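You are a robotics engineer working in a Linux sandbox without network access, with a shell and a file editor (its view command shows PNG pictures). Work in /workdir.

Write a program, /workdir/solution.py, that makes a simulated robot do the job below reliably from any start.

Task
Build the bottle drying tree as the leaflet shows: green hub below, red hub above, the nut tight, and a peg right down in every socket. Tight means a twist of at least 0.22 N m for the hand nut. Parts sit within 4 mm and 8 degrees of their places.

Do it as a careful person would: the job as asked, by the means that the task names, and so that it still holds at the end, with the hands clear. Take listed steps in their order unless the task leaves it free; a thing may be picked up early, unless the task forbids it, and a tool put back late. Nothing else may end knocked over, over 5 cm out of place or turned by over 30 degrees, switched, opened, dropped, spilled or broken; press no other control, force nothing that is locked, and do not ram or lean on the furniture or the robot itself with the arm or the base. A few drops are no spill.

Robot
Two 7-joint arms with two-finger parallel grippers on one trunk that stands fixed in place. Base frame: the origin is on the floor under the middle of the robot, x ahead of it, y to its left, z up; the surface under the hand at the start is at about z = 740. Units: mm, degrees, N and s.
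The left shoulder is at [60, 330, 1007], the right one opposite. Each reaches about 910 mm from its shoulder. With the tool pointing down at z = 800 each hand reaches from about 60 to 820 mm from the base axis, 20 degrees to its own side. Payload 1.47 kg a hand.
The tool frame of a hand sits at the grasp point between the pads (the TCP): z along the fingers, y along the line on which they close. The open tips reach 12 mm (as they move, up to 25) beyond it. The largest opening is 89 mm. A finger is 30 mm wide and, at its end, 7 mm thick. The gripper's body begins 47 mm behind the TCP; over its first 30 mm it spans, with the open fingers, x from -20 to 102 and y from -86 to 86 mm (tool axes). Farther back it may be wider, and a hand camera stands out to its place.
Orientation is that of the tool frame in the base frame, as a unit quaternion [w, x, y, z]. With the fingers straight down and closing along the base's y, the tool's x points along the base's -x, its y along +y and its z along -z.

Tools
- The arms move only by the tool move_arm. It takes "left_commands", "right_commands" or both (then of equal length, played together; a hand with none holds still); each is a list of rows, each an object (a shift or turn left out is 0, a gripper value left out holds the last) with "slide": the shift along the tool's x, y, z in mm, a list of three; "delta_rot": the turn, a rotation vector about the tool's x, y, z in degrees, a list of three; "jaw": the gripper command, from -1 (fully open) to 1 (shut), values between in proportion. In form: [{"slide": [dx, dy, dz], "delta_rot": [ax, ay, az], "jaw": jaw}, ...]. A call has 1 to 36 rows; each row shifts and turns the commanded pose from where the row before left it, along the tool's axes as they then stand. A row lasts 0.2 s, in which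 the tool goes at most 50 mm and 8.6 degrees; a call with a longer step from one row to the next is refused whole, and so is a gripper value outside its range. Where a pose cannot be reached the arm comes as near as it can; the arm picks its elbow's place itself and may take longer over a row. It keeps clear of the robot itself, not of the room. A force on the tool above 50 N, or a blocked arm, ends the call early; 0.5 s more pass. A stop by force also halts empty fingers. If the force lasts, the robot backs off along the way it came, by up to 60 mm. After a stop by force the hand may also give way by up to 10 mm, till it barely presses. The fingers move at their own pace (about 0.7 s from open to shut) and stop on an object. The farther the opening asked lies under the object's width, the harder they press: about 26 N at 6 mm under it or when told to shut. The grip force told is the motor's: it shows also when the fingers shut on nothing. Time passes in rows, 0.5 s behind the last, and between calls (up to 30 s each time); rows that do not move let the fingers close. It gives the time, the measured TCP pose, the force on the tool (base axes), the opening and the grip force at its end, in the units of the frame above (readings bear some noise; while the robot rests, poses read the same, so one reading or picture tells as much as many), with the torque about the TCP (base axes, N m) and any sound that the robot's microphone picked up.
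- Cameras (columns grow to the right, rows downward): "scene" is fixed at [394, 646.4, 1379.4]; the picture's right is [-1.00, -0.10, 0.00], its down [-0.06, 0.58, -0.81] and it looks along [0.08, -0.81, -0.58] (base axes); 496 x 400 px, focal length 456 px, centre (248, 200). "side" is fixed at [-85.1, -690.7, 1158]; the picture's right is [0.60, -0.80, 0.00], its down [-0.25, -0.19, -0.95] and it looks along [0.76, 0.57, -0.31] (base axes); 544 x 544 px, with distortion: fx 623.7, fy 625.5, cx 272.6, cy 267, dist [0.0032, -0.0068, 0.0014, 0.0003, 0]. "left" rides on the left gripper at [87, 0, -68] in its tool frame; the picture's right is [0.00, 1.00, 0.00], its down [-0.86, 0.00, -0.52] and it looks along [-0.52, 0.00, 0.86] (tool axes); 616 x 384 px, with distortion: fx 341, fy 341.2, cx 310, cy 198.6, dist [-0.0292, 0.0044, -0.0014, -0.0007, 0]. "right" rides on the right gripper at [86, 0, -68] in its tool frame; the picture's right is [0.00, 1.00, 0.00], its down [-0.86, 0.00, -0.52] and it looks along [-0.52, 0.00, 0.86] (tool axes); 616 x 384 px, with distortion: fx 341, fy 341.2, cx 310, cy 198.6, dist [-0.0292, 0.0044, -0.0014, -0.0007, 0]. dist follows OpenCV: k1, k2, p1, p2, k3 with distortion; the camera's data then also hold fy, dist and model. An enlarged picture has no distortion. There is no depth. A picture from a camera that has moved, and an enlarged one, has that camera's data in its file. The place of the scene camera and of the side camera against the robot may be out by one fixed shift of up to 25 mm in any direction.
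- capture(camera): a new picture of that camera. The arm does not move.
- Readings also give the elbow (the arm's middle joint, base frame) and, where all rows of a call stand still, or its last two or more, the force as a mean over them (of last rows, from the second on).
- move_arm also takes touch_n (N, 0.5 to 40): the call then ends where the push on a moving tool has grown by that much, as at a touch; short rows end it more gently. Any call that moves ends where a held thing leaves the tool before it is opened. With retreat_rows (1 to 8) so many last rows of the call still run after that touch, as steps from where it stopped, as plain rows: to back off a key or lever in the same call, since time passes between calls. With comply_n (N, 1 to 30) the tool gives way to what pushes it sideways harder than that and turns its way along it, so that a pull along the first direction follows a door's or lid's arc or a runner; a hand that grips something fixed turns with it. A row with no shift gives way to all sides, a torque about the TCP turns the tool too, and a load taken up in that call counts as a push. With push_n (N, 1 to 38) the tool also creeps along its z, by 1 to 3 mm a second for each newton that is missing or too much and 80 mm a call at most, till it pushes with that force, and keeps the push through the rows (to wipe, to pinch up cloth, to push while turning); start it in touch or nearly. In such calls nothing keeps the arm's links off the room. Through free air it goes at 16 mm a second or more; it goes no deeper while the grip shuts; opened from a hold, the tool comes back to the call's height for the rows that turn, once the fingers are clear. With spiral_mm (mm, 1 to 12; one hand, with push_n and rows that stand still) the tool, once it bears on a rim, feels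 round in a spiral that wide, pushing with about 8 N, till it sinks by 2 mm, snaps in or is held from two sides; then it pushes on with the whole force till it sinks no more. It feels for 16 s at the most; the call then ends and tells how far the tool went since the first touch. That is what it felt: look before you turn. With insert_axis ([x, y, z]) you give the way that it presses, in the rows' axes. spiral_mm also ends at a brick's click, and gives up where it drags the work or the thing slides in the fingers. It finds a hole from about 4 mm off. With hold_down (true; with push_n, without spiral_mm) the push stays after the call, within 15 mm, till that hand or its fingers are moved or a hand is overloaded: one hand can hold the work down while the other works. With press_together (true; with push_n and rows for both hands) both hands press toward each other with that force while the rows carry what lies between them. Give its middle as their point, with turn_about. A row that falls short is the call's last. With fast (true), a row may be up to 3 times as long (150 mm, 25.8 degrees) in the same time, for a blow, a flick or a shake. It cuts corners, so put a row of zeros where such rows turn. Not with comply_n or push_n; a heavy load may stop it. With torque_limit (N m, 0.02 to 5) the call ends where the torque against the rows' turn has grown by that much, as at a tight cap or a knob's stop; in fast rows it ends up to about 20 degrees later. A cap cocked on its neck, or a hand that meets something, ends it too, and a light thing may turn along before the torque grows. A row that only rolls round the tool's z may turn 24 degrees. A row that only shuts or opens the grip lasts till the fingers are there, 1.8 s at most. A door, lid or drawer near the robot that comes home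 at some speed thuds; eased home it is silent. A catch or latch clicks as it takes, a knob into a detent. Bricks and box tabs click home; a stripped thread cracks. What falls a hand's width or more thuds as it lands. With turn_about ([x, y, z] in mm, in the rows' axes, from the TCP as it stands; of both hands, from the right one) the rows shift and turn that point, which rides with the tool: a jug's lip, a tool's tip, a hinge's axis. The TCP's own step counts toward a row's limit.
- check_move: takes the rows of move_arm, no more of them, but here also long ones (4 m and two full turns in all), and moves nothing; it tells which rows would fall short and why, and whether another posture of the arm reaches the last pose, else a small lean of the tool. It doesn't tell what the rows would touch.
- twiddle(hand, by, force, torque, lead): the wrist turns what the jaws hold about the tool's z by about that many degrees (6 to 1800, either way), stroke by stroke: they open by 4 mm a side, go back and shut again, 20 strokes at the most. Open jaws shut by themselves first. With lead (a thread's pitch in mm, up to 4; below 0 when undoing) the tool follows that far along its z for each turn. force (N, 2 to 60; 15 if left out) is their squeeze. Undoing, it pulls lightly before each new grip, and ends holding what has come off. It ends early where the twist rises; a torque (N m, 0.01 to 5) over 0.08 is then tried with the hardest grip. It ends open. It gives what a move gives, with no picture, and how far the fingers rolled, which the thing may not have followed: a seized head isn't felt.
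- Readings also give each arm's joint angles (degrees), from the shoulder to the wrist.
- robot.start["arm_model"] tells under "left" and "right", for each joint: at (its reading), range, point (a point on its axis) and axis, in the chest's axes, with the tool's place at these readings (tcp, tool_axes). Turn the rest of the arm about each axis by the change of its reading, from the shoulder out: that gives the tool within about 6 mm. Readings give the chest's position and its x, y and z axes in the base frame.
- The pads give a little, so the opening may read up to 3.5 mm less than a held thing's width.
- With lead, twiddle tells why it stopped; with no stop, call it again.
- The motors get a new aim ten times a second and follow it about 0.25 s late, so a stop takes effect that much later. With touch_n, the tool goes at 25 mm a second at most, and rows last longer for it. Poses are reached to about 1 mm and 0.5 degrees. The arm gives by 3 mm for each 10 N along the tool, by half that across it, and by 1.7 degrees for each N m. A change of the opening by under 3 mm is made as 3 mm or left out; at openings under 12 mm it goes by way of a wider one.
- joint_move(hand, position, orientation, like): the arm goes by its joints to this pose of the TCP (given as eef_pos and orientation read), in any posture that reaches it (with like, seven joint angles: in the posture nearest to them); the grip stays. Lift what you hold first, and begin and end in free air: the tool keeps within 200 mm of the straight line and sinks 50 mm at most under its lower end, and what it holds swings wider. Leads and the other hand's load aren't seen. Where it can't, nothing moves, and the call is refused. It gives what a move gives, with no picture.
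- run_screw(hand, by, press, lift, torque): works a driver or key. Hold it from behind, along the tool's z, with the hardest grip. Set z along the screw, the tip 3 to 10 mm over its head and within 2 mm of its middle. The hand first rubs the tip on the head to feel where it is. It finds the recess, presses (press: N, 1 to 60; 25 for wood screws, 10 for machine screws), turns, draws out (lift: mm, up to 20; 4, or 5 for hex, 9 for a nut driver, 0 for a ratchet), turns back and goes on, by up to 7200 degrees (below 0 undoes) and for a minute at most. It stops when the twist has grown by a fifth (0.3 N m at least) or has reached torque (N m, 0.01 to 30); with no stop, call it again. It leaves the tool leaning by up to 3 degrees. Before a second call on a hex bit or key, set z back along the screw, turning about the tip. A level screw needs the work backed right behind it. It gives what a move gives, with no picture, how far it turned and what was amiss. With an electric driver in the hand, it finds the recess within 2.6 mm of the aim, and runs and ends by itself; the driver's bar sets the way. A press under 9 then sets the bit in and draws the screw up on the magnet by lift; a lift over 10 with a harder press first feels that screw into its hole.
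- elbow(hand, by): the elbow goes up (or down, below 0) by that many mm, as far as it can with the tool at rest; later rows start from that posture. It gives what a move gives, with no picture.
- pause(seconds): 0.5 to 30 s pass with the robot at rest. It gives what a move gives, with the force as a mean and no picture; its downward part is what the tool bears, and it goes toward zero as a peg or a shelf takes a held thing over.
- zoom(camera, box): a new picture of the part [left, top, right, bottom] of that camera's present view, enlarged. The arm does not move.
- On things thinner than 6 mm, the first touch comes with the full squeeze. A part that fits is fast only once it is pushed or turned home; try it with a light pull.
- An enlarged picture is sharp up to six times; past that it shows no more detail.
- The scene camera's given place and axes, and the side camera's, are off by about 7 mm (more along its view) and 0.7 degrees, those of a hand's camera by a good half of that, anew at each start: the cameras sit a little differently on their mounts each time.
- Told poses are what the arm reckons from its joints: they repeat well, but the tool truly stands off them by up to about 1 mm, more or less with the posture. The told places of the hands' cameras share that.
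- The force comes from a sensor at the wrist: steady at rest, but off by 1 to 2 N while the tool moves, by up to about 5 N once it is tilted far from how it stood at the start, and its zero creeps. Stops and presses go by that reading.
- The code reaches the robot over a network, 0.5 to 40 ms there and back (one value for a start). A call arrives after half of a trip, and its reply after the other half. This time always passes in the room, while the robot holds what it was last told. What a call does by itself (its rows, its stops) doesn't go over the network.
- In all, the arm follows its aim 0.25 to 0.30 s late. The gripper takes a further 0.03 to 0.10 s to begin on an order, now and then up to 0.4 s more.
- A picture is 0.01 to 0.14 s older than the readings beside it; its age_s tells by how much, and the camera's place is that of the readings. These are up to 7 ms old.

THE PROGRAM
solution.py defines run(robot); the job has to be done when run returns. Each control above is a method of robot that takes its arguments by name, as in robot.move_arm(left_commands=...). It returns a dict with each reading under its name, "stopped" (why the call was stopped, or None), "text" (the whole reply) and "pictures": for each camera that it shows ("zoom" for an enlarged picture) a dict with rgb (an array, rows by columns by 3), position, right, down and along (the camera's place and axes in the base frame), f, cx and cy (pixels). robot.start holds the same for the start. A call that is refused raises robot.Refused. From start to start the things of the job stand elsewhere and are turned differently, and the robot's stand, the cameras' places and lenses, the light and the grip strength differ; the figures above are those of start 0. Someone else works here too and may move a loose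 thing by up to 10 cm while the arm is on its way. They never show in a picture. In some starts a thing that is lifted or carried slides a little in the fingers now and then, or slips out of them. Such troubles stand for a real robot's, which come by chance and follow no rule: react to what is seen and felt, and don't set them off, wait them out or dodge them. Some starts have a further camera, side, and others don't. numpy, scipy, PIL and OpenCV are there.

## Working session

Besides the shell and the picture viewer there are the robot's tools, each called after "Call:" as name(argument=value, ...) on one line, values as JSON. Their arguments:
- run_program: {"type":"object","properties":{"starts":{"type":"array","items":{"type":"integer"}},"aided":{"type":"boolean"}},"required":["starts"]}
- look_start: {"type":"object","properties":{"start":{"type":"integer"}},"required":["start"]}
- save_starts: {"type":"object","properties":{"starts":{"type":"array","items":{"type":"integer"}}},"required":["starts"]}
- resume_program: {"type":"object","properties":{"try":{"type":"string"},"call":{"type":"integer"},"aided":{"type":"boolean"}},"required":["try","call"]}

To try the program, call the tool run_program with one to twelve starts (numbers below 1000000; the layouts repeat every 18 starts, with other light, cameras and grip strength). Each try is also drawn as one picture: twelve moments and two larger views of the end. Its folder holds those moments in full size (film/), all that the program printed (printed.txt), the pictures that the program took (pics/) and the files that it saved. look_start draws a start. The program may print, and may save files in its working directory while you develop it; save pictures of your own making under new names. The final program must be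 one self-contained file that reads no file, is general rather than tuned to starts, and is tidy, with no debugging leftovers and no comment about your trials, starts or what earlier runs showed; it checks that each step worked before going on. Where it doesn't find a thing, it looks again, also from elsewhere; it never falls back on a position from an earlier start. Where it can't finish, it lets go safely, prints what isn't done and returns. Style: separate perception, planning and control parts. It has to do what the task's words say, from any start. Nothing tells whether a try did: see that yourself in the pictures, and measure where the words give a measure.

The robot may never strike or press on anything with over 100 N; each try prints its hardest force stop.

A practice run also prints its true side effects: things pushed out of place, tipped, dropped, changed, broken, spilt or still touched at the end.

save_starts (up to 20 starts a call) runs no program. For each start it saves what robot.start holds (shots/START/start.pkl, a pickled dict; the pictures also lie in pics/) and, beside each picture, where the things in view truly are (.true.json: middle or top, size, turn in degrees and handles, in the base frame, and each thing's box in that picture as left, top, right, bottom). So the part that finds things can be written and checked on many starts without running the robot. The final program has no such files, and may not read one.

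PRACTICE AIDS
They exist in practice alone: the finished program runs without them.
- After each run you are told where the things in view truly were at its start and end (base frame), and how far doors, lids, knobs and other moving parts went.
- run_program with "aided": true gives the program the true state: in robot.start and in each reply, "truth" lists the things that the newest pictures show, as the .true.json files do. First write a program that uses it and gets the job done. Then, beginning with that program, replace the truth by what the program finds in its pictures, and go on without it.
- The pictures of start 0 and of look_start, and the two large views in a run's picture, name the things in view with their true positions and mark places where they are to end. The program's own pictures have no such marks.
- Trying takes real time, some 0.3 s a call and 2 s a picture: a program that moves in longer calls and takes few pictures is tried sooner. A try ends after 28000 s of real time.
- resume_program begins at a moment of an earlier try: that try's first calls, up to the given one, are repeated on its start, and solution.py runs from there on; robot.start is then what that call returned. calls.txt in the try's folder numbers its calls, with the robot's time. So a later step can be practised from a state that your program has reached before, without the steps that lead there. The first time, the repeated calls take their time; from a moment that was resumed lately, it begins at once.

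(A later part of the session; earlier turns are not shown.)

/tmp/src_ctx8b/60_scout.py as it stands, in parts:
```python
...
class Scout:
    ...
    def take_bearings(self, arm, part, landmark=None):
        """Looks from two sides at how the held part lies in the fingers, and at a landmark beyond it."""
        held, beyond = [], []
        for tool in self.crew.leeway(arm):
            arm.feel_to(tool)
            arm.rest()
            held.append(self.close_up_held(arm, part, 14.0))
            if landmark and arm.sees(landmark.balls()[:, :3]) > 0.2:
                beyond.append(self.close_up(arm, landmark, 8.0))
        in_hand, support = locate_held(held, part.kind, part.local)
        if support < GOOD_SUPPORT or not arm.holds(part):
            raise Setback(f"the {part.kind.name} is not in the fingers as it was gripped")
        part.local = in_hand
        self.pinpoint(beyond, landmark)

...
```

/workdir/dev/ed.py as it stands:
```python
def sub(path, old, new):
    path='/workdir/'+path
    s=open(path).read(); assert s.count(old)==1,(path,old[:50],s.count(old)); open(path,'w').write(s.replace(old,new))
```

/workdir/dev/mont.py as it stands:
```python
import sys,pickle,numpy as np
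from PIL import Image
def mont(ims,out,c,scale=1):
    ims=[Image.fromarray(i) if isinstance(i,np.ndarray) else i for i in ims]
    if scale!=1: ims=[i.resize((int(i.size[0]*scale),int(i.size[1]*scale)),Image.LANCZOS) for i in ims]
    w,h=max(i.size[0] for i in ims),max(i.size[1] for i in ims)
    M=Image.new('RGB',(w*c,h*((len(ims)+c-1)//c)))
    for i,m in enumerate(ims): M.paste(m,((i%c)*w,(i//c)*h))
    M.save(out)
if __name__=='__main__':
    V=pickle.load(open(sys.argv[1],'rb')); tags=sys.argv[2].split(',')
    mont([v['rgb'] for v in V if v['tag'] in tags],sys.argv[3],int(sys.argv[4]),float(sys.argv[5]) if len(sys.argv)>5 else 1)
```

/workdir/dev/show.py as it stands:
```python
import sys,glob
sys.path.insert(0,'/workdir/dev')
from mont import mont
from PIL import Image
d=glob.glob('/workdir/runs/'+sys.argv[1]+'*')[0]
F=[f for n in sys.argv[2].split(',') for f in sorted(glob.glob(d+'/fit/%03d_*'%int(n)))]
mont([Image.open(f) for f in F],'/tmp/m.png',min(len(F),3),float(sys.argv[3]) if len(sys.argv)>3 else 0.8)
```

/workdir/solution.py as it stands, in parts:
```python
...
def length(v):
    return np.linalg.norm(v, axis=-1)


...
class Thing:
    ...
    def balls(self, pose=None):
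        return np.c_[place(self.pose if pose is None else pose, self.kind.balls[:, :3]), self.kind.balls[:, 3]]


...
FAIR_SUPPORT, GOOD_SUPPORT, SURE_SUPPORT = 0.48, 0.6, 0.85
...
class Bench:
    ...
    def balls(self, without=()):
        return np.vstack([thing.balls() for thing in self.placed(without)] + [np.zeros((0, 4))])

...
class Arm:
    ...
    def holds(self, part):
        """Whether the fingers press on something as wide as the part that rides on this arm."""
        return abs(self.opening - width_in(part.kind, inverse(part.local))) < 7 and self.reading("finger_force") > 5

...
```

```bash
cd /workdir/dev && python3 show.py 025_start211 48 0.6; n=$(grep -n "not in the fingers" ../runs/025_start211/log.txt | cut -d: -f1); sed -n "$((n-8)),$((n+30))p" ../runs/025_start211/log.txt | grep "red hub" | tr -s ' ' | cut -c1-130 | head -14
```

```text
[269] > pick errand(0.83 right red hub[ 418. -326. 740.] tilt -30 to red hub[ 598. -148. 874.]) 60.00
[274] fit 44 red hub sup 0.98 at [ 416.85 -326.49 739.74] yaw 141.0 op 50.1 d [ 0.88 0.76 -0.26 -0. 0. -0.19]
[277] fit 45 red hub sup 0.99 at [ 416.71 -326.59 740.11] yaw 141.1 op 50.1 d [ 0.05 0.17 0.36 0. -0. 0.1 ]
[280] fit 46 red hub sup 0.99 at [ 416.87 -326.62 740.12] yaw 140.9 op 50.1 d [-0.15 -0.08 0.02 0.01 -0. -0.15]
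[282] > slide_on right red hub[ 416. -326. 800.] red hub[ 598. -148. 874.]
[286] > take_bearings right red hub[ 599. -148. 965.] post[ 598. -148. 933.]
[294] fit 47 red hub sup 0.59 at [28.92 -0.1 59.27] yaw -131.0 op 32.1 d [ 0.16 0.18 -0.02 -0.06 -0.04 -0.02]
[294] fit 48 red hub sup 0.59 at [28.93 -0.09 59.26] yaw -131.0 op 32.1 d [ 0.16 0.2 -0.02 -0.06 -0.04 -0.01]
[294] SETBACK the red hub is not in the fingers as it was gripped
[340] fit 53 red hub sup 0.96 at [27.84 -0.67 60.99] yaw -139.4 op 88.8 d [-0.29 -0.55 -0.98 -1.13 0.15 7.97]
[346] > slide_on right red hub[ 295. -388. 1069.] red hub[ 599. -148. 874.]
[349] > take_bearings right red hub[ 598. -148. 965.] post[ 599. -148. 933.]
[357] fit 55 red hub sup 0.98 at [28.1 -0.03 60.6 ] yaw -139.6 op 31.5 d [ 0.44 0.69 0.22 -0.27 -0.19 0.14]
[357] fit 56 red hub sup 0.98 at [28.09 -0.03 60.59] yaw -139.6 op 31.5 d [ 0.44 0.72 0.23 -0.3 -0.19 0.14]
```

View /tmp/m.png

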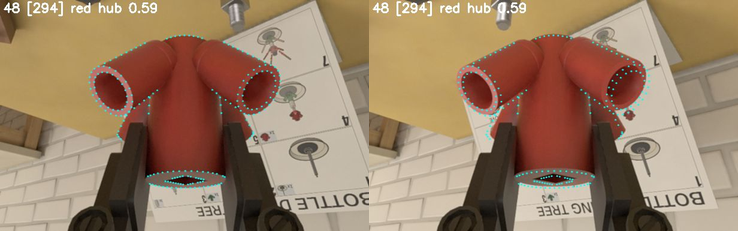

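```bash
cd /workdir/dev && python3 - <<'E'
from ed import sub
sub('src/60_scout.py','''        if support < GOOD_SUPPORT or not arm.holds(part):
''','''        slid = np.max(length(part.balls(in_hand) - part.balls(part.local))) > 8
        if support < (SURE_SUPPORT if slid else GOOD_SUPPORT) or not arm.holds(part):
''')
E
cd /workdir && python3 dev/lint.py; dev/build.sh && cp solution.py /tmp/solution_final_a.py && grep -n -i "open(\|pickle\|debug\|start [0-9]\|trial\|import os" solution.py; grep -n "^\s*#" solution.py | grep -v "=====" | cut -c1-150
```

```text
long function joint_paths 37
unused run
2140 solution.py
16:# Geometry
212:# The parts and the hand. A part's frame sits in the middle of its underside, z up.
436:# Perception: pictures, and fitting the edges of a shape to them
678:# Perception: finding things by their colour, and telling how they stand
806:# What is believed of the workplace
901:# Planning: postures, clearances, routes and paths
1105:# Planning: grips, and which arm takes which part where
1130:# For fitting, the post has to pass the gripper's body, the nut has to turn about the tool's z,
1131:# and a peg must not hide its own tip from the camera.
1136:# Only the end or a corner of the pads gets round a peg that lies flat.
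1140:# Where on its axis a part may be gripped only to shift it, and how it can rest on its way to standing upright.
1226:# The shut finger tips on a peg's end: flat, or with the edge that leads.
1275:# Control: one arm's motions and pictures
1446:# Perches (x, y, yaw) of the left hand high over the table; the right hand's are their mirror images.
1578:# Perception with the arms: looking the table over, and measuring things from close by
1797:# Control: taking parts and fitting them
1800:# The nut has to hold 0.22 N m; the wrist's readings need a margin on top of that.
1802:# The dish would turn along with the nut unless it is pressed on the table.
1970:# The job
1975:# A picture that shows nothing of use can make the arithmetic fail; that calls for another look, too.
```

Call:
run_program(starts=[302,303,304,305,306,307,308,310,313,315,317,318])

```text
start 302: the program ran to its end; ended at 1940 s after 1426 calls; force stops 0; side effects: none; picture: runs/026_start302/film.png
truly, at the start (base frame, mm): drip dish middle [523.0, 132.0, 844.0], turned -78.0 degrees; green hub middle [337.0, 170.0, 770.0], turned -177.0 degrees; red hub middle [429.0, -61.0, 770.0], turned 14.0 degrees; spacer middle [430.0, 293.0, 760.0], turned 4.0 degrees; drying peg middle [465.0, 461.0, 805.0], turned -54.0 degrees; drying peg middle [529.0, 508.0, 805.0], turned -54.0 degrees; drying peg middle [495.0, 420.0, 805.0], turned -54.0 degrees; drying peg middle [559.0, 468.0, 805.0], turned -54.0 degrees; drying peg middle [499.0, -168.0, 805.0], turned -91.0 degrees; drying peg middle [579.0, -170.0, 805.0], turned -91.0 degrees; drying peg middle [498.0, -218.0, 805.0], turned -91.0 degrees; drying peg middle [578.0, -220.0, 805.0], turned -91.0 degrees; hand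 nut middle [691.0, -82.0, 751.0], turned -89.0 degrees; peg block middle [539.0, -194.0, 755.0], turned -91.0 degrees; peg block middle [512.0, 464.0, 755.0], turned -54.0 degrees; leaflet middle [871.0, -71.0, 873.0], turned -68.0 degrees
truly, at the end (base frame, mm): drip dish middle [522.0, 132.0, 844.0], turned -78.0 degrees; green hub middle [523.0, 132.0, 804.0], turned -168.0 degrees; red hub middle [523.0, 132.0, 904.0], turned 12.0 degrees; spacer middle [523.0, 132.0, 854.0], turned -78.0 degrees; drying peg middle [490.0, 81.0, 834.0], turned -170.0 degrees; drying peg middle [581.0, 144.0, 933.0], turned 16.0 degrees; drying peg middle [510.0, 191.0, 933.0], turned -10.0 degrees; drying peg middle [555.0, 182.0, 834.0], turned -41.0 degrees; drying peg middle [534.0, 73.0, 934.0], turned -146.0 degrees; drying peg middle [573.0, 99.0, 834.0], turned 146.0 degrees; drying peg middle [464.0, 120.0, 933.0], turned 125.0 degrees; drying peg middle [472.0, 165.0, 834.0], turned -118.0 degrees; hand nut middle [522.0, 132.0, 945.0], turned -131.0 degrees; peg block middle [512.0, 464.0, 755.0], turned -54.0 degrees
Setback with the red hub on the post: the left arm was stopped: stopped (left hand): the held thing left the tool; the commanded pose is now the measured one
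The nut took a twist of 0.26 N m.
The drying tree is built.

start 303: the program ran to its end; ended at 1787 s after 1346 calls; force stops 0; side effects: none; picture: runs/026_start303/film.png
truly, at the start (base frame, mm): drip dish middle [510.0, 57.0, 844.0], turned -119.0 degrees; green hub middle [434.0, 351.0, 770.0], turned -177.0 degrees; red hub middle [420.0, -196.0, 770.0], turned -170.0 degrees; spacer middle [535.0, 522.0, 760.0], turned 102.0 degrees; drying peg middle [569.0, 335.0, 805.0], turned -94.0 degrees; drying peg middle [649.0, 330.0, 805.0], turned -94.0 degrees; drying peg middle [565.0, 286.0, 805.0], turned -94.0 degrees; drying peg middle [645.0, 280.0, 805.0], turned -94.0 degrees; drying peg middle [587.0, -221.0, 805.0], turned -106.0 degrees; drying peg middle [664.0, -243.0, 805.0], turned -106.0 degrees; drying peg middle [573.0, -269.0, 805.0], turned -106.0 degrees; drying peg middle [650.0, -291.0, 805.0], turned -106.0 degrees; hand nut middle [521.0, -143.0, 751.0], turned -25.0 degrees; peg block middle [618.0, -256.0, 755.0], turned -106.0 degrees; peg block middle [607.0, 308.0, 755.0], turned -94.0 degrees
truly, at the end (base frame, mm): drip dish middle [510.0, 57.0, 844.0], turned -119.0 degrees; green hub middle [510.0, 57.0, 804.0], turned 151.0 degrees; red hub middle [510.0, 56.0, 904.0], turned -27.0 degrees; spacer middle [510.0, 57.0, 854.0], turned 61.0 degrees; drying peg middle [538.0, 109.0, 934.0], turned -69.0 degrees; drying peg middle [568.0, 74.0, 833.0], turned -49.0 degrees; drying peg middle [457.0, 83.0, 935.0], turned -52.0 degrees; drying peg middle [493.0, 114.0, 834.0], turned 134.0 degrees; drying peg middle [562.0, 29.0, 934.0], turned 124.0 degrees; drying peg middle [482.0,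 3.0, 933.0], turned 13.0 degrees; drying peg middle [527.0, -1.0, 833.0], turned -123.0 degrees; drying peg middle [452.0, 39.0, 833.0], turned -11.0 degrees; hand nut middle [510.0, 57.0, 945.0], turned -50.0 degrees
The nut took a twist of 0.30 N m.
The drying tree is built.

start 304: the program ran to its end; ended at 1816 s after 1340 calls; force stops 0; side effects: none; picture: runs/026_start304/film.png
truly, at the start (base frame, mm): drip dish middle [600.0, -30.0, 844.0], turned -89.0 degrees; green hub middle [610.0, 170.0, 770.0], turned 124.0 degrees; red hub middle [460.0, -255.0, 770.0], turned -105.0 degrees; spacer middle [497.0, 218.0, 760.0], turned 79.0 degrees; drying peg middle [732.0, 242.0, 805.0], turned -117.0 degrees; drying peg middle [803.0, 206.0, 805.0], turned -117.0 degrees; drying peg middle [709.0, 198.0, 805.0], turned -117.0 degrees; drying peg middle [780.0, 161.0, 805.0], turned -117.0 degrees; drying peg middle [561.0, -388.0, 805.0], turned -63.0 degrees; drying peg middle [632.0, -351.0, 805.0], turned -63.0 degrees; drying peg middle [584.0, -433.0, 805.0], turned -63.0 degrees; drying peg middle [655.0, -396.0, 805.0], turned -63.0 degrees; hand nut middle [638.0, -220.0, 751.0], turned 62.0 degrees; peg block middle [608.0, -392.0, 755.0], turned -63.0 degrees
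truly, at the end (base frame, mm): drip dish middle [600.0, -30.0, 844.0], turned -89.0 degrees; green hub middle [600.0, -30.0, 804.0], turned -179.0 degrees; red hub middle [600.0, -30.0, 904.0], turned 1.0 degrees; spacer middle [600.0, -30.0, 854.0], turned -179.0 degrees; drying peg middle [598.0, 30.0, 934.0], turned 8.0 degrees; drying peg middle [641.0, 14.0, 834.0], turned -86.0 degrees; drying peg middle [659.0, -27.0, 934.0], turned -111.0 degrees; drying peg middle [539.0, -32.0, 933.0], turned 115.0 degrees; drying peg middle [600.0, -90.0, 934.0], turned -98.0 degrees; drying peg middle [643.0, -71.0, 833.0], turned -175.0 degrees; drying peg middle [558.0, -73.0, 834.0], turned 177.0 degrees; drying peg middle [556.0, 12.0, 834.0], turned -43.0 degrees; hand nut middle [600.0, -30.0, 945.0], turned 37.0 degrees
The nut took a twist of 0.31 N m.
The drying tree is built.

start 305: the program ran to its end; ended at 1750 s after 1286 calls; force stops 0; side effects: none; picture: runs/026_start305/film.png
truly, at the start (base frame, mm): drip dish middle [464.0, -51.0, 844.0], turned 18.0 degrees; green hub middle [413.0, 157.0, 770.0], turned -44.0 degrees; red hub middle [413.0, -269.0, 770.0], turned -75.0 degrees; spacer middle [505.0, 166.0, 760.0], turned -25.0 degrees; drying peg middle [424.0, 317.0, 805.0], turned -89.0 degrees; drying peg middle [504.0, 318.0, 805.0], turned -89.0 degrees; drying peg middle [425.0, 267.0, 805.0], turned -89.0 degrees; drying peg middle [505.0, 268.0, 805.0], turned -89.0 degrees; drying peg middle [378.0, -444.0, 805.0], turned -66.0 degrees; drying peg middle [451.0, -412.0, 805.0], turned -66.0 degrees; drying peg middle [398.0, -490.0, 805.0], turned -66.0 degrees; drying peg middle [471.0, -458.0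, 805.0], turned -66.0 degrees; hand nut middle [542.0, -237.0, 751.0], turned -76.0 degrees; peg block middle [425.0, -451.0, 755.0], turned -66.0 degrees; leaflet middle [764.0, -216.0, 873.0], turned -103.0 degrees; peg block middle [464.0, 292.0, 755.0], turned -89.0 degrees
truly, at the end (base frame, mm): drip dish middle [464.0, -51.0, 844.0], turned 18.0 degrees; green hub middle [464.0, -51.0, 804.0], turned -161.0 degrees; red hub middle [464.0, -51.0, 904.0], turned -71.0 degrees; spacer middle [464.0, -51.0, 854.0], turned 19.0 degrees; drying peg middle [407.0, -71.0, 934.0], turned -8.0 degrees; drying peg middle [522.0, -33.0, 933.0], turned -7.0 degrees; drying peg middle [445.0, 6.0, 934.0], turned -98.0 degrees; drying peg middle [491.0, 3.0, 833.0], turned -68.0 degrees; drying peg middle [410.0, -24.0, 834.0], turned -74.0 degrees; drying peg middle [518.0, -78.0, 833.0], turned -109.0 degrees; drying peg middle [437.0, -105.0, 834.0], turned -68.0 degrees; drying peg middle [483.0, -108.0, 934.0], turned -70.0 degrees; hand nut middle [464.0, -51.0, 945.0], turned -66.0 degrees; peg block middle [424.0, -451.0, 755.0], turned -66.0 degrees; peg block middle [464.0, 292.0, 755.0], turned -89.0 degrees
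Setback with the green hub on the post: the green hub is not where it was
The nut took a twist of 0.35 N m.
The drying tree is built.

start 306: the program ran to its end; ended at 1781 s after 1317 calls; force stops 0; side effects: none; picture: runs/026_start306/film.png
truly, at the start (base frame, mm): drip dish middle [566.0, -75.0, 844.0], turned 75.0 degrees; green hub middle [377.0, 53.0, 770.0], turned -39.0 degrees; red hub middle [359.0, -238.0, 770.0], turned 151.0 degrees; spacer middle [571.0, 110.0, 760.0], turned -149.0 degrees; drying peg middle [527.0, 261.0, 805.0], turned -88.0 degrees; drying peg middle [606.0, 264.0, 805.0], turned -88.0 degrees; drying peg middle [528.0, 211.0, 805.0], turned -88.0 degrees; drying peg middle [608.0, 214.0, 805.0], turned -88.0 degrees; drying peg middle [412.0, -383.0, 805.0], turned -105.0 degrees; drying peg middle [490.0, -404.0, 805.0], turned -105.0 degrees; drying peg middle [399.0, -432.0, 805.0], turned -105.0 degrees; drying peg middle [477.0, -452.0, 805.0], turned -105.0 degrees; hand nut middle [502.0, -300.0, 751.0], turned 19.0 degrees; peg block middle [444.0, -418.0, 755.0], turned -105.0 degrees; leaflet middle [778.0, -366.0, 873.0], turned -108.0 degrees; peg block middle [567.0, 238.0, 755.0], turned -88.0 degrees
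truly, at the end (base frame, mm): drip dish middle [566.0, -75.0, 844.0], turned 75.0 degrees; green hub middle [566.0, -75.0, 804.0], turned 164.0 degrees; red hub middle [566.0, -75.0, 904.0], turned 73.0 degrees; spacer middle [566.0, -75.0, 854.0], turned 73.0 degrees; drying peg middle [548.0, -132.0, 934.0], turned 73.0 degrees; drying peg middle [618.0, -46.0, 834.0], turned 4.0 degrees; drying peg middle [583.0, -17.0, 933.0], turned -58.0 degrees; drying peg middle [537.0, -23.0, 834.0], turned 170.0 degrees; drying peg middle [508.0, -58.0, 933.0], turned -113.0 degrees; drying peg middle [623.0, -92.0, 934.0], turned 34.0 degrees; drying peg middle [514.0, -105.0, 833.0], turned -102.0 degrees; drying peg middle [595.0, -128.0, 834.0], turned -87.0 degrees; hand nut middle [566.0, -75.0, 945.0], turned 19.0 degrees; peg block middle [444.0, -418.0, 755.0], turned -105.0 degrees
The nut took a twist of 0.33 N m.
Setback with peg 3 in the red hub: the left arm was stopped: stopped (left hand): the held thing left the tool; the commanded pose is now the measured one
The drying tree is built.

start 307: the program ran to its end; ended at 1680 s after 1287 calls; force stops 0; side effects: none; picture: runs/026_start307/film.png
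truly, at the start (base frame, mm): drip dish middle [450.0, -20.0, 844.0], turned -174.0 degrees; green hub middle [399.0, 290.0, 770.0], turned -149.0 degrees; red hub middle [309.0, -245.0, 770.0], turned -4.0 degrees; spacer middle [675.0, 243.0, 760.0], turned 136.0 degrees; drying peg middle [477.0, 214.0, 805.0], turned -83.0 degrees; drying peg middle [557.0, 224.0, 805.0], turned -83.0 degrees; drying peg middle [484.0, 164.0, 805.0], turned -83.0 degrees; drying peg middle [563.0, 175.0, 805.0], turned -83.0 degrees; drying peg middle [454.0, -300.0, 805.0], turned -136.0 degrees; drying peg middle [510.0, -358.0, 805.0], turned -136.0 degrees; drying peg middle [418.0, -335.0, 805.0], turned -136.0 degrees; drying peg middle [474.0, -393.0, 805.0], turned -136.0 degrees; hand nut middle [473.0, -214.0, 751.0], turned -85.0 degrees; peg block middle [520.0, 194.0, 755.0], turned -83.0 degrees; peg block middle [464.0, -347.0, 755.0], turned -136.0 degrees; leaflet middle [713.0, -356.0, 873.0], turned -113.0 degrees
truly, at the end (base frame, mm): drip dish middle [450.0, -20.0, 844.0], turned -174.0 degrees; green hub middle [450.0, -20.0, 804.0], turned -84.0 degrees; red hub middle [450.0, -20.0, 904.0], turned 95.0 degrees; spacer middle [450.0, -20.0, 854.0], turned -87.0 degrees; drying peg middle [444.0, 40.0, 934.0], turned -58.0 degrees; drying peg middle [412.0, -66.0, 834.0], turned -62.0 degrees; drying peg middle [487.0, 27.0, 834.0], turned -46.0 degrees; drying peg middle [509.0, -14.0, 934.0], turned -20.0 degrees; drying peg middle [455.0, -80.0, 933.0], turned -153.0 degrees; drying peg middle [391.0, -25.0, 934.0], turned 137.0 degrees; drying peg middle [497.0, -58.0, 833.0], turned -87.0 degrees; drying peg middle [403.0, 18.0, 833.0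], turned -106.0 degrees; hand nut middle [450.0, -20.0, 945.0], turned -139.0 degrees; peg block middle [464.0, -347.0, 755.0], turned -136.0 degrees
The nut took a twist of 0.31 N m.
The drying tree is built.

start 308: the program ran to its end; ended at 1902 s after 1352 calls; force stops 0; side effects: none; picture: runs/026_start308/film.png
truly, at the start (base frame, mm): drip dish middle [619.0, 53.0, 844.0], turned -80.0 degrees; green hub middle [443.0, 202.0, 770.0], turned -20.0 degrees; red hub middle [519.0, -156.0, 770.0], turned -98.0 degrees; spacer middle [653.0, 360.0, 760.0], turned -88.0 degrees; drying peg middle [424.0, 369.0, 805.0], turned -60.0 degrees; drying peg middle [493.0, 410.0, 805.0], turned -60.0 degrees; drying peg middle [450.0, 326.0, 805.0], turned -60.0 degrees; drying peg middle [518.0, 367.0, 805.0], turned -60.0 degrees; drying peg middle [526.0, -268.0, 805.0], turned -82.0 degrees; drying peg middle [605.0, -256.0, 805.0], turned -82.0 degrees; drying peg middle [533.0, -317.0, 805.0], turned -82.0 degrees; drying peg middle [612.0, -306.0, 805.0], turned -82.0 degrees; hand nut middle [777.0, -139.0, 751.0], turned -145.0 degrees; peg block middle [471.0, 368.0, 755.0], turned -60.0 degrees; peg block middle [569.0, -287.0, 755.0], turned -82.0 degrees
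truly, at the end (base frame, mm): drip dish middle [619.0, 53.0, 844.0], turned -80.0 degrees; green hub middle [618.0, 53.0, 804.0], turned -79.0 degrees; red hub middle [619.0, 53.0, 904.0], turned 11.0 degrees; spacer middle [619.0, 53.0, 854.0], turned -168.0 degrees; drying peg middle [568.0, 87.0, 834.0], turned -83.0 degrees; drying peg middle [677.0, 64.0, 934.0], turned 11.0 degrees; drying peg middle [652.0, 103.0, 833.0], turned 7.0 degrees; drying peg middle [560.0, 42.0, 934.0], turned 36.0 degrees; drying peg middle [630.0, -6.0, 933.0], turned -128.0 degrees; drying peg middle [607.0, 112.0, 933.0], turned -108.0 degrees; drying peg middle [584.0, 3.0, 833.0], turned -175.0 degrees; drying peg middle [668.0, 19.0, 834.0], turned -166.0 degrees; hand nut middle [619.0, 53.0, 945.0], turned -135.0 degrees; peg block middle [471.0, 368.0, 755.0], turned -59.0 degrees
The nut took a twist of 0.34 N m.
Setback with peg 2 in the red hub: the right arm was stopped: stopped (right hand): the held thing left the tool; the commanded pose is now the measured one
The drying tree is built.

start 310: the program ran to its end; ended at 1819 s after 1285 calls; force stops 0; side effects: none; picture: runs/026_start310/film.png
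truly, at the start (base frame, mm): drip dish middle [651.0, 77.0, 844.0], turned 1.0 degrees; green hub middle [468.0, 130.0, 770.0], turned 17.0 degrees; red hub middle [562.0, -161.0, 770.0], turned 3.0 degrees; spacer middle [587.0, 248.0, 760.0], turned 103.0 degrees; drying peg middle [576.0, 379.0, 805.0], turned -95.0 degrees; drying peg middle [656.0, 371.0, 805.0], turned -95.0 degrees; drying peg middle [571.0, 329.0, 805.0], turned -95.0 degrees; drying peg middle [651.0, 322.0, 805.0], turned -95.0 degrees; drying peg middle [615.0, -257.0, 805.0], turned -75.0 degrees; drying peg middle [692.0, -237.0, 805.0], turned -75.0 degrees; drying peg middle [627.0, -305.0, 805.0], turned -75.0 degrees; drying peg middle [705.0, -285.0, 805.0], turned -75.0 degrees; hand nut middle [656.0, -92.0, 751.0], turned 123.0 degrees; peg block middle [660.0, -271.0, 755.0], turned -75.0 degrees
truly, at the end (base frame, mm): drip dish middle [651.0, 77.0, 844.0], turned 1.0 degrees; green hub middle [652.0, 77.0, 804.0], turned -179.0 degrees; red hub middle [651.0, 77.0, 904.0], turned 179.0 degrees; spacer middle [652.0, 77.0, 854.0], turned 92.0 degrees; drying peg middle [711.0, 77.0, 934.0], turned -14.0 degrees; drying peg middle [608.0, 119.0, 833.0], turned 136.0 degrees; drying peg middle [653.0, 139.0, 932.0], turned -64.0 degrees; drying peg middle [693.0, 120.0, 834.0], turned 12.0 degrees; drying peg middle [695.0, 35.0, 834.0], turned -167.0 degrees; drying peg middle [592.0, 79.0, 934.0], turned -26.0 degrees; drying peg middle [610.0, 33.0, 834.0], turned 176.0 degrees; drying peg middle [650.0, 18.0, 934.0], turned -57.0 degrees; hand nut middle [651.0, 77.0, 945.0], turned 99.0 degrees
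The nut took a twist of 0.31 N m.
The drying tree is built.

start 313: the program ran to its end; ended at 1630 s after 1163 calls; force stops 0; side effects: none; picture: runs/026_start313/film.png
truly, at the start (base frame, mm): drip dish middle [381.0, 20.0, 844.0], turned 88.0 degrees; green hub middle [422.0, 256.0, 770.0], turned -131.0 degrees; red hub middle [434.0, -247.0, 770.0], turned -156.0 degrees; spacer middle [608.0, -24.0, 760.0], turned 108.0 degrees; drying peg middle [523.0, 252.0, 805.0], turned -79.0 degrees; drying peg middle [602.0, 267.0, 805.0], turned -79.0 degrees; drying peg middle [533.0, 203.0, 805.0], turned -79.0 degrees; drying peg middle [611.0, 218.0, 805.0], turned -79.0 degrees; drying peg middle [469.0, -399.0, 805.0], turned -87.0 degrees; drying peg middle [549.0, -395.0, 805.0], turned -87.0 degrees; drying peg middle [471.0, -449.0, 805.0], turned -87.0 degrees; drying peg middle [551.0, -445.0, 805.0], turned -87.0 degrees; hand nut middle [544.0, -267.0, 751.0], turned 155.0 degrees; peg block middle [510.0, -422.0, 755.0], turned -87.0 degrees; peg block middle [567.0, 235.0, 755.0], turned -79.0 degrees; leaflet middle [748.0, -370.0, 873.0], turned -110.0 degrees
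truly, at the end (base frame, mm): drip dish middle [381.0, 20.0, 844.0], turned 88.0 degrees; green hub middle [381.0, 20.0, 804.0], turned -2.0 degrees; red hub middle [381.0, 20.0, 904.0], turned -90.0 degrees; spacer middle [381.0, 20.0, 854.0], turned 177.0 degrees; drying peg middle [424.0, 61.0, 834.0], turned -54.0 degrees; drying peg middle [337.0, -21.0, 834.0], turned -88.0 degrees; drying peg middle [381.0, 80.0, 934.0], turned 8.0 degrees; drying peg middle [441.0, 20.0, 934.0], turned 0.0 degrees; drying peg middle [321.0, 20.0, 934.0], turned -97.0 degrees; drying peg middle [422.0, -24.0, 834.0], turned -95.0 degrees; drying peg middle [339.0, 63.0, 834.0], turned -72.0 degrees; drying peg middle [380.0, -40.0, 933.0], turned 64.0 degrees; hand nut middle [381.0, 20.0, 945.0], turned 159.0 degrees; peg block middle [510.0, -422.0, 755.0], turned -87.0 degrees
The nut took a twist of 0.34 N m.
The drying tree is built.

start 315: the program ran to its end; ended at 2006 s after 1444 calls; force stops 0; side effects: none; picture: runs/026_start315/film.png
truly, at the start (base frame, mm): drip dish middle [639.0, 80.0, 844.0], turned -94.0 degrees; green hub middle [421.0, -108.0, 770.0], turned 22.0 degrees; red hub middle [537.0, -300.0, 770.0], turned -16.0 degrees; spacer middle [539.0, 412.0, 760.0], turned -153.0 degrees; drying peg middle [370.0, 250.0, 805.0], turned -59.0 degrees; drying peg middle [439.0, 291.0, 805.0], turned -59.0 degrees; drying peg middle [396.0, 207.0, 805.0], turned -59.0 degrees; drying peg middle [465.0, 248.0, 805.0], turned -59.0 degrees; drying peg middle [604.0, -413.0, 805.0], turned -88.0 degrees; drying peg middle [684.0, -410.0, 805.0], turned -88.0 degrees; drying peg middle [606.0, -463.0, 805.0], turned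 -88.0 degrees; drying peg middle [686.0, -460.0, 805.0], turned -88.0 degrees; hand nut middle [747.0, -260.0, 751.0], turned 177.0 degrees; peg block middle [417.0, 249.0, 755.0], turned -59.0 degrees
truly, at the end (base frame, mm): drip dish middle [639.0, 80.0, 844.0], turned -94.0 degrees; green hub middle [639.0, 80.0, 804.0], turned 86.0 degrees; red hub middle [639.0, 80.0, 904.0], turned 177.0 degrees; spacer middle [639.0, 80.0, 854.0], turned 86.0 degrees; drying peg middle [684.0, 120.0, 834.0], turned 139.0 degrees; drying peg middle [699.0, 77.0, 934.0], turned 64.0 degrees; drying peg middle [599.0, 125.0, 833.0], turned -49.0 degrees; drying peg middle [641.0, 140.0, 933.0], turned -44.0 degrees; drying peg middle [678.0, 35.0, 834.0], turned -170.0 degrees; drying peg middle [578.0, 82.0, 933.0], turned -2.0 degrees; drying peg middle [594.0, 40.0, 834.0], turned 172.0 degrees; drying peg middle [636.0, 20.0, 934.0], turned -44.0 degrees; hand nut middle [639.0, 80.0, 945.0], turned 34.0 degrees; peg block middle [417.0, 249.0, 755.0], turned -59.0 degrees
Setback with the spacer on the post: the spacer is not where it was
Setback with the nut tight: stopped in row 7 (right hand): the held thing left the tool; the commanded pose is now the measured one
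The nut took a twist of 0.31 N m.
The drying tree is built.

start 317: the program ran to its end; ended at 1722 s after 1270 calls; force stops 0; side effects: none; picture: runs/026_start317/film.png
truly, at the start (base frame, mm): drip dish middle [571.0, -35.0, 844.0], turned -73.0 degrees; green hub middle [395.0, 135.0, 770.0], turned 71.0 degrees; red hub middle [457.0, -322.0, 770.0], turned 80.0 degrees; spacer middle [607.0, 280.0, 760.0], turned -32.0 degrees; drying peg middle [371.0, 287.0, 805.0], turned -57.0 degrees; drying peg middle [438.0, 330.0, 805.0], turned -57.0 degrees; drying peg middle [398.0, 245.0, 805.0], turned -57.0 degrees; drying peg middle [465.0, 288.0, 805.0], turned -57.0 degrees; drying peg middle [570.0, -291.0, 805.0], turned -77.0 degrees; drying peg middle [648.0, -273.0, 805.0], turned -77.0 degrees; drying peg middle [581.0, -339.0, 805.0], turned -77.0 degrees; drying peg middle [659.0, -322.0, 805.0], turned -77.0 degrees; hand nut middle [710.0, -211.0, 751.0], turned 109.0 degrees; peg block middle [418.0, 287.0, 755.0], turned -57.0 degrees
truly, at the end (base frame, mm): drip dish middle [571.0, -35.0, 844.0], turned -73.0 degrees; green hub middle [571.0, -35.0, 804.0], turned -73.0 degrees; red hub middle [571.0, -35.0, 904.0], turned -163.0 degrees; spacer middle [571.0, -35.0, 854.0], turned -74.0 degrees; drying peg middle [628.0, -16.0, 934.0], turned 43.0 degrees; drying peg middle [599.0, 18.0, 834.0], turned -117.0 degrees; drying peg middle [513.0, -53.0, 933.0], turned 17.0 degrees; drying peg middle [553.0, 22.0, 933.0], turned -47.0 degrees; drying peg middle [624.0, -63.0, 834.0], turned -167.0 degrees; drying peg middle [543.0, -89.0, 833.0], turned 62.0 degrees; drying peg middle [588.0, -93.0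, 934.0], turned -100.0 degrees; drying peg middle [518.0, -7.0, 834.0], turned -2.0 degrees; hand nut middle [571.0, -35.0, 945.0], turned 113.0 degrees; peg block middle [418.0, 287.0, 755.0], turned -57.0 degrees
Setback with the spacer on the post: the spacer is not where it was
The nut took a twist of 0.33 N m.
The drying tree is built.

start 318: the program ran to its end; ended at 1584 s after 1175 calls; force stops 0; side effects: none; picture: runs/026_start318/film.png
truly, at the start (base frame, mm): drip dish middle [515.0, -74.0, 844.0], turned -99.0 degrees; green hub middle [437.0, 136.0, 770.0], turned -127.0 degrees; red hub middle [378.0, -252.0, 770.0], turned -142.0 degrees; spacer middle [562.0, 101.0, 760.0], turned -152.0 degrees; drying peg middle [455.0, 278.0, 805.0], turned -62.0 degrees; drying peg middle [526.0, 316.0, 805.0], turned -62.0 degrees; drying peg middle [479.0, 234.0, 805.0], turned -62.0 degrees; drying peg middle [549.0, 272.0, 805.0], turned -62.0 degrees; drying peg middle [387.0, -400.0, 805.0], turned -108.0 degrees; drying peg middle [463.0, -426.0, 805.0], turned -108.0 degrees; drying peg middle [371.0, -448.0, 805.0], turned -108.0 degrees; drying peg middle [447.0, -473.0, 805.0], turned -108.0 degrees; hand nut middle [514.0, -250.0, 751.0], turned -130.0 degrees; peg block middle [502.0, 275.0, 755.0], turned -62.0 degrees; peg block middle [417.0, -437.0, 755.0], turned -108.0 degrees; leaflet middle [645.0, -452.0, 873.0], turned -93.0 degrees
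truly, at the end (base frame, mm): drip dish middle [515.0, -74.0, 844.0], turned -99.0 degrees; green hub middle [515.0, -74.0, 804.0], turned -9.0 degrees; red hub middle [515.0, -74.0, 904.0], turned 170.0 degrees; spacer middle [515.0, -74.0, 854.0], turned -99.0 degrees; drying peg middle [525.0, -16.0, 934.0], turned -51.0 degrees; drying peg middle [456.0, -65.0, 935.0], turned 57.0 degrees; drying peg middle [467.0, -110.0, 833.0], turned -46.0 degrees; drying peg middle [564.0, -38.0, 833.0], turned -12.0 degrees; drying peg middle [505.0, -133.0, 934.0], turned -52.0 degrees; drying peg middle [480.0, -26.0, 833.0], turned 29.0 degrees; drying peg middle [551.0, -123.0, 834.0], turned -5.0 degrees; drying peg middle [574.0, -85.0, 934.0], turned -165.0 degrees; hand nut middle [515.0, -74.0, 945.0], turned -150.0 degrees; peg block middle [417.0, -437.0, 755.0], turned -108.0 degrees; peg block middle [502.0, 275.0, 755.0], turned -62.0 degrees; leaflet middle [645.0, -452.0, 873.0], turned -93.0 degrees
The nut took a twist of 0.31 N m.
The drying tree is built.
```

```bash
cd /workdir && cmp solution.py /tmp/solution_final_a.py && echo same && wc -l solution.py && python -c "import ast;ast.parse(open('solution.py').read())" && ls runs | tail -14 && ls runs/026_start302 && grep -nE "open\(|truth|imwrite|pickle|debug|TODO|start [0-9]" solution.py | head
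```

```text
same
2140 solution.py
025_start210
025_start211
026_start302
026_start303
026_start304
026_start305
026_start306
026_start307
026_start308
026_start310
026_start313
026_start315
026_start317
026_start318
calls.txt
film
film.png
pics
printed.txt
solution.py
```

View /workdir/runs/026_start302/film.png

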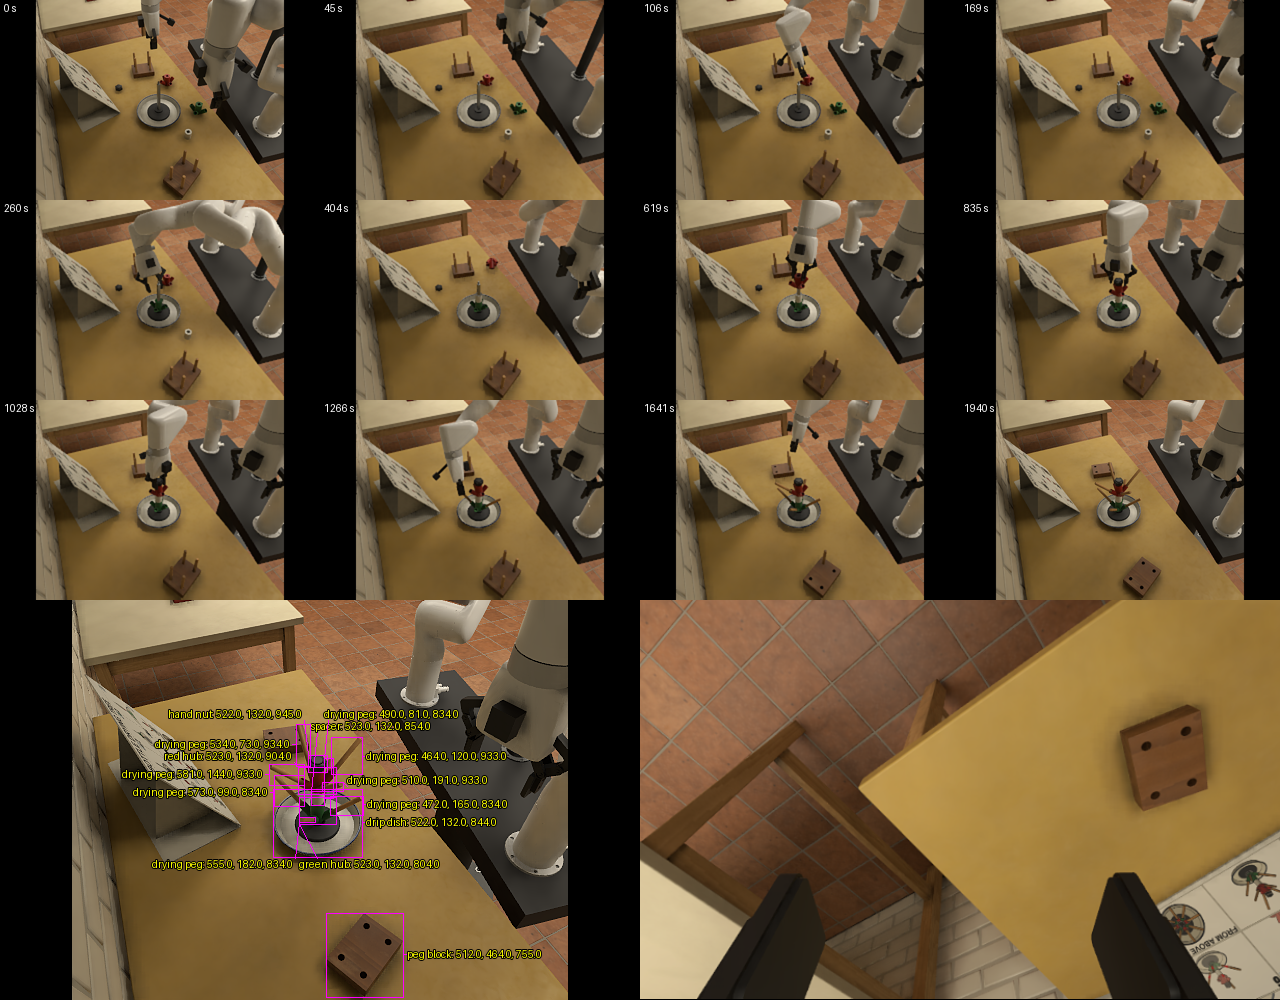

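```bash
cd /workdir && cmp solution.py runs/026_start302/solution.py && echo "same as tried"; for d in runs/026_*; do echo "== $d"; tail -6 $d/printed.txt; done
```

```text
same as tried
== runs/026_start302
Setback with the red hub on the post: the left arm was stopped: stopped (left hand): the held thing left the tool; the commanded pose is now the measured one
The nut took a twist of 0.26 N m.
The drying tree is built.
== runs/026_start303
The nut took a twist of 0.30 N m.
The drying tree is built.
== runs/026_start304
The nut took a twist of 0.31 N m.
The drying tree is built.
== runs/026_start305
Setback with the green hub on the post: the green hub is not where it was
The nut took a twist of 0.35 N m.
The drying tree is built.
== runs/026_start306
The nut took a twist of 0.33 N m.
Setback with peg 3 in the red hub: the left arm was stopped: stopped (left hand): the held thing left the tool; the commanded pose is now the measured one
The drying tree is built.
== runs/026_start307
The nut took a twist of 0.31 N m.
The drying tree is built.
== runs/026_start308
The nut took a twist of 0.34 N m.
Setback with peg 2 in the red hub: the right arm was stopped: stopped (right hand): the held thing left the tool; the commanded pose is now the measured one
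The drying tree is built.
== runs/026_start310
The nut took a twist of 0.31 N m.
The drying tree is built.
== runs/026_start313
The nut took a twist of 0.34 N m.
The drying tree is built.
== runs/026_start315
Setback with the spacer on the post: the spacer is not where it was
Setback with the nut tight: stopped in row 7 (right hand): the held thing left the tool; the commanded pose is now the measured one
The nut took a twist of 0.31 N m.
The drying tree is built.
== runs/026_start317
Setback with the spacer on the post: the spacer is not where it was
The nut took a twist of 0.33 N m.
The drying tree is built.
== runs/026_start318
The nut took a twist of 0.31 N m.
The drying tree is built.
```

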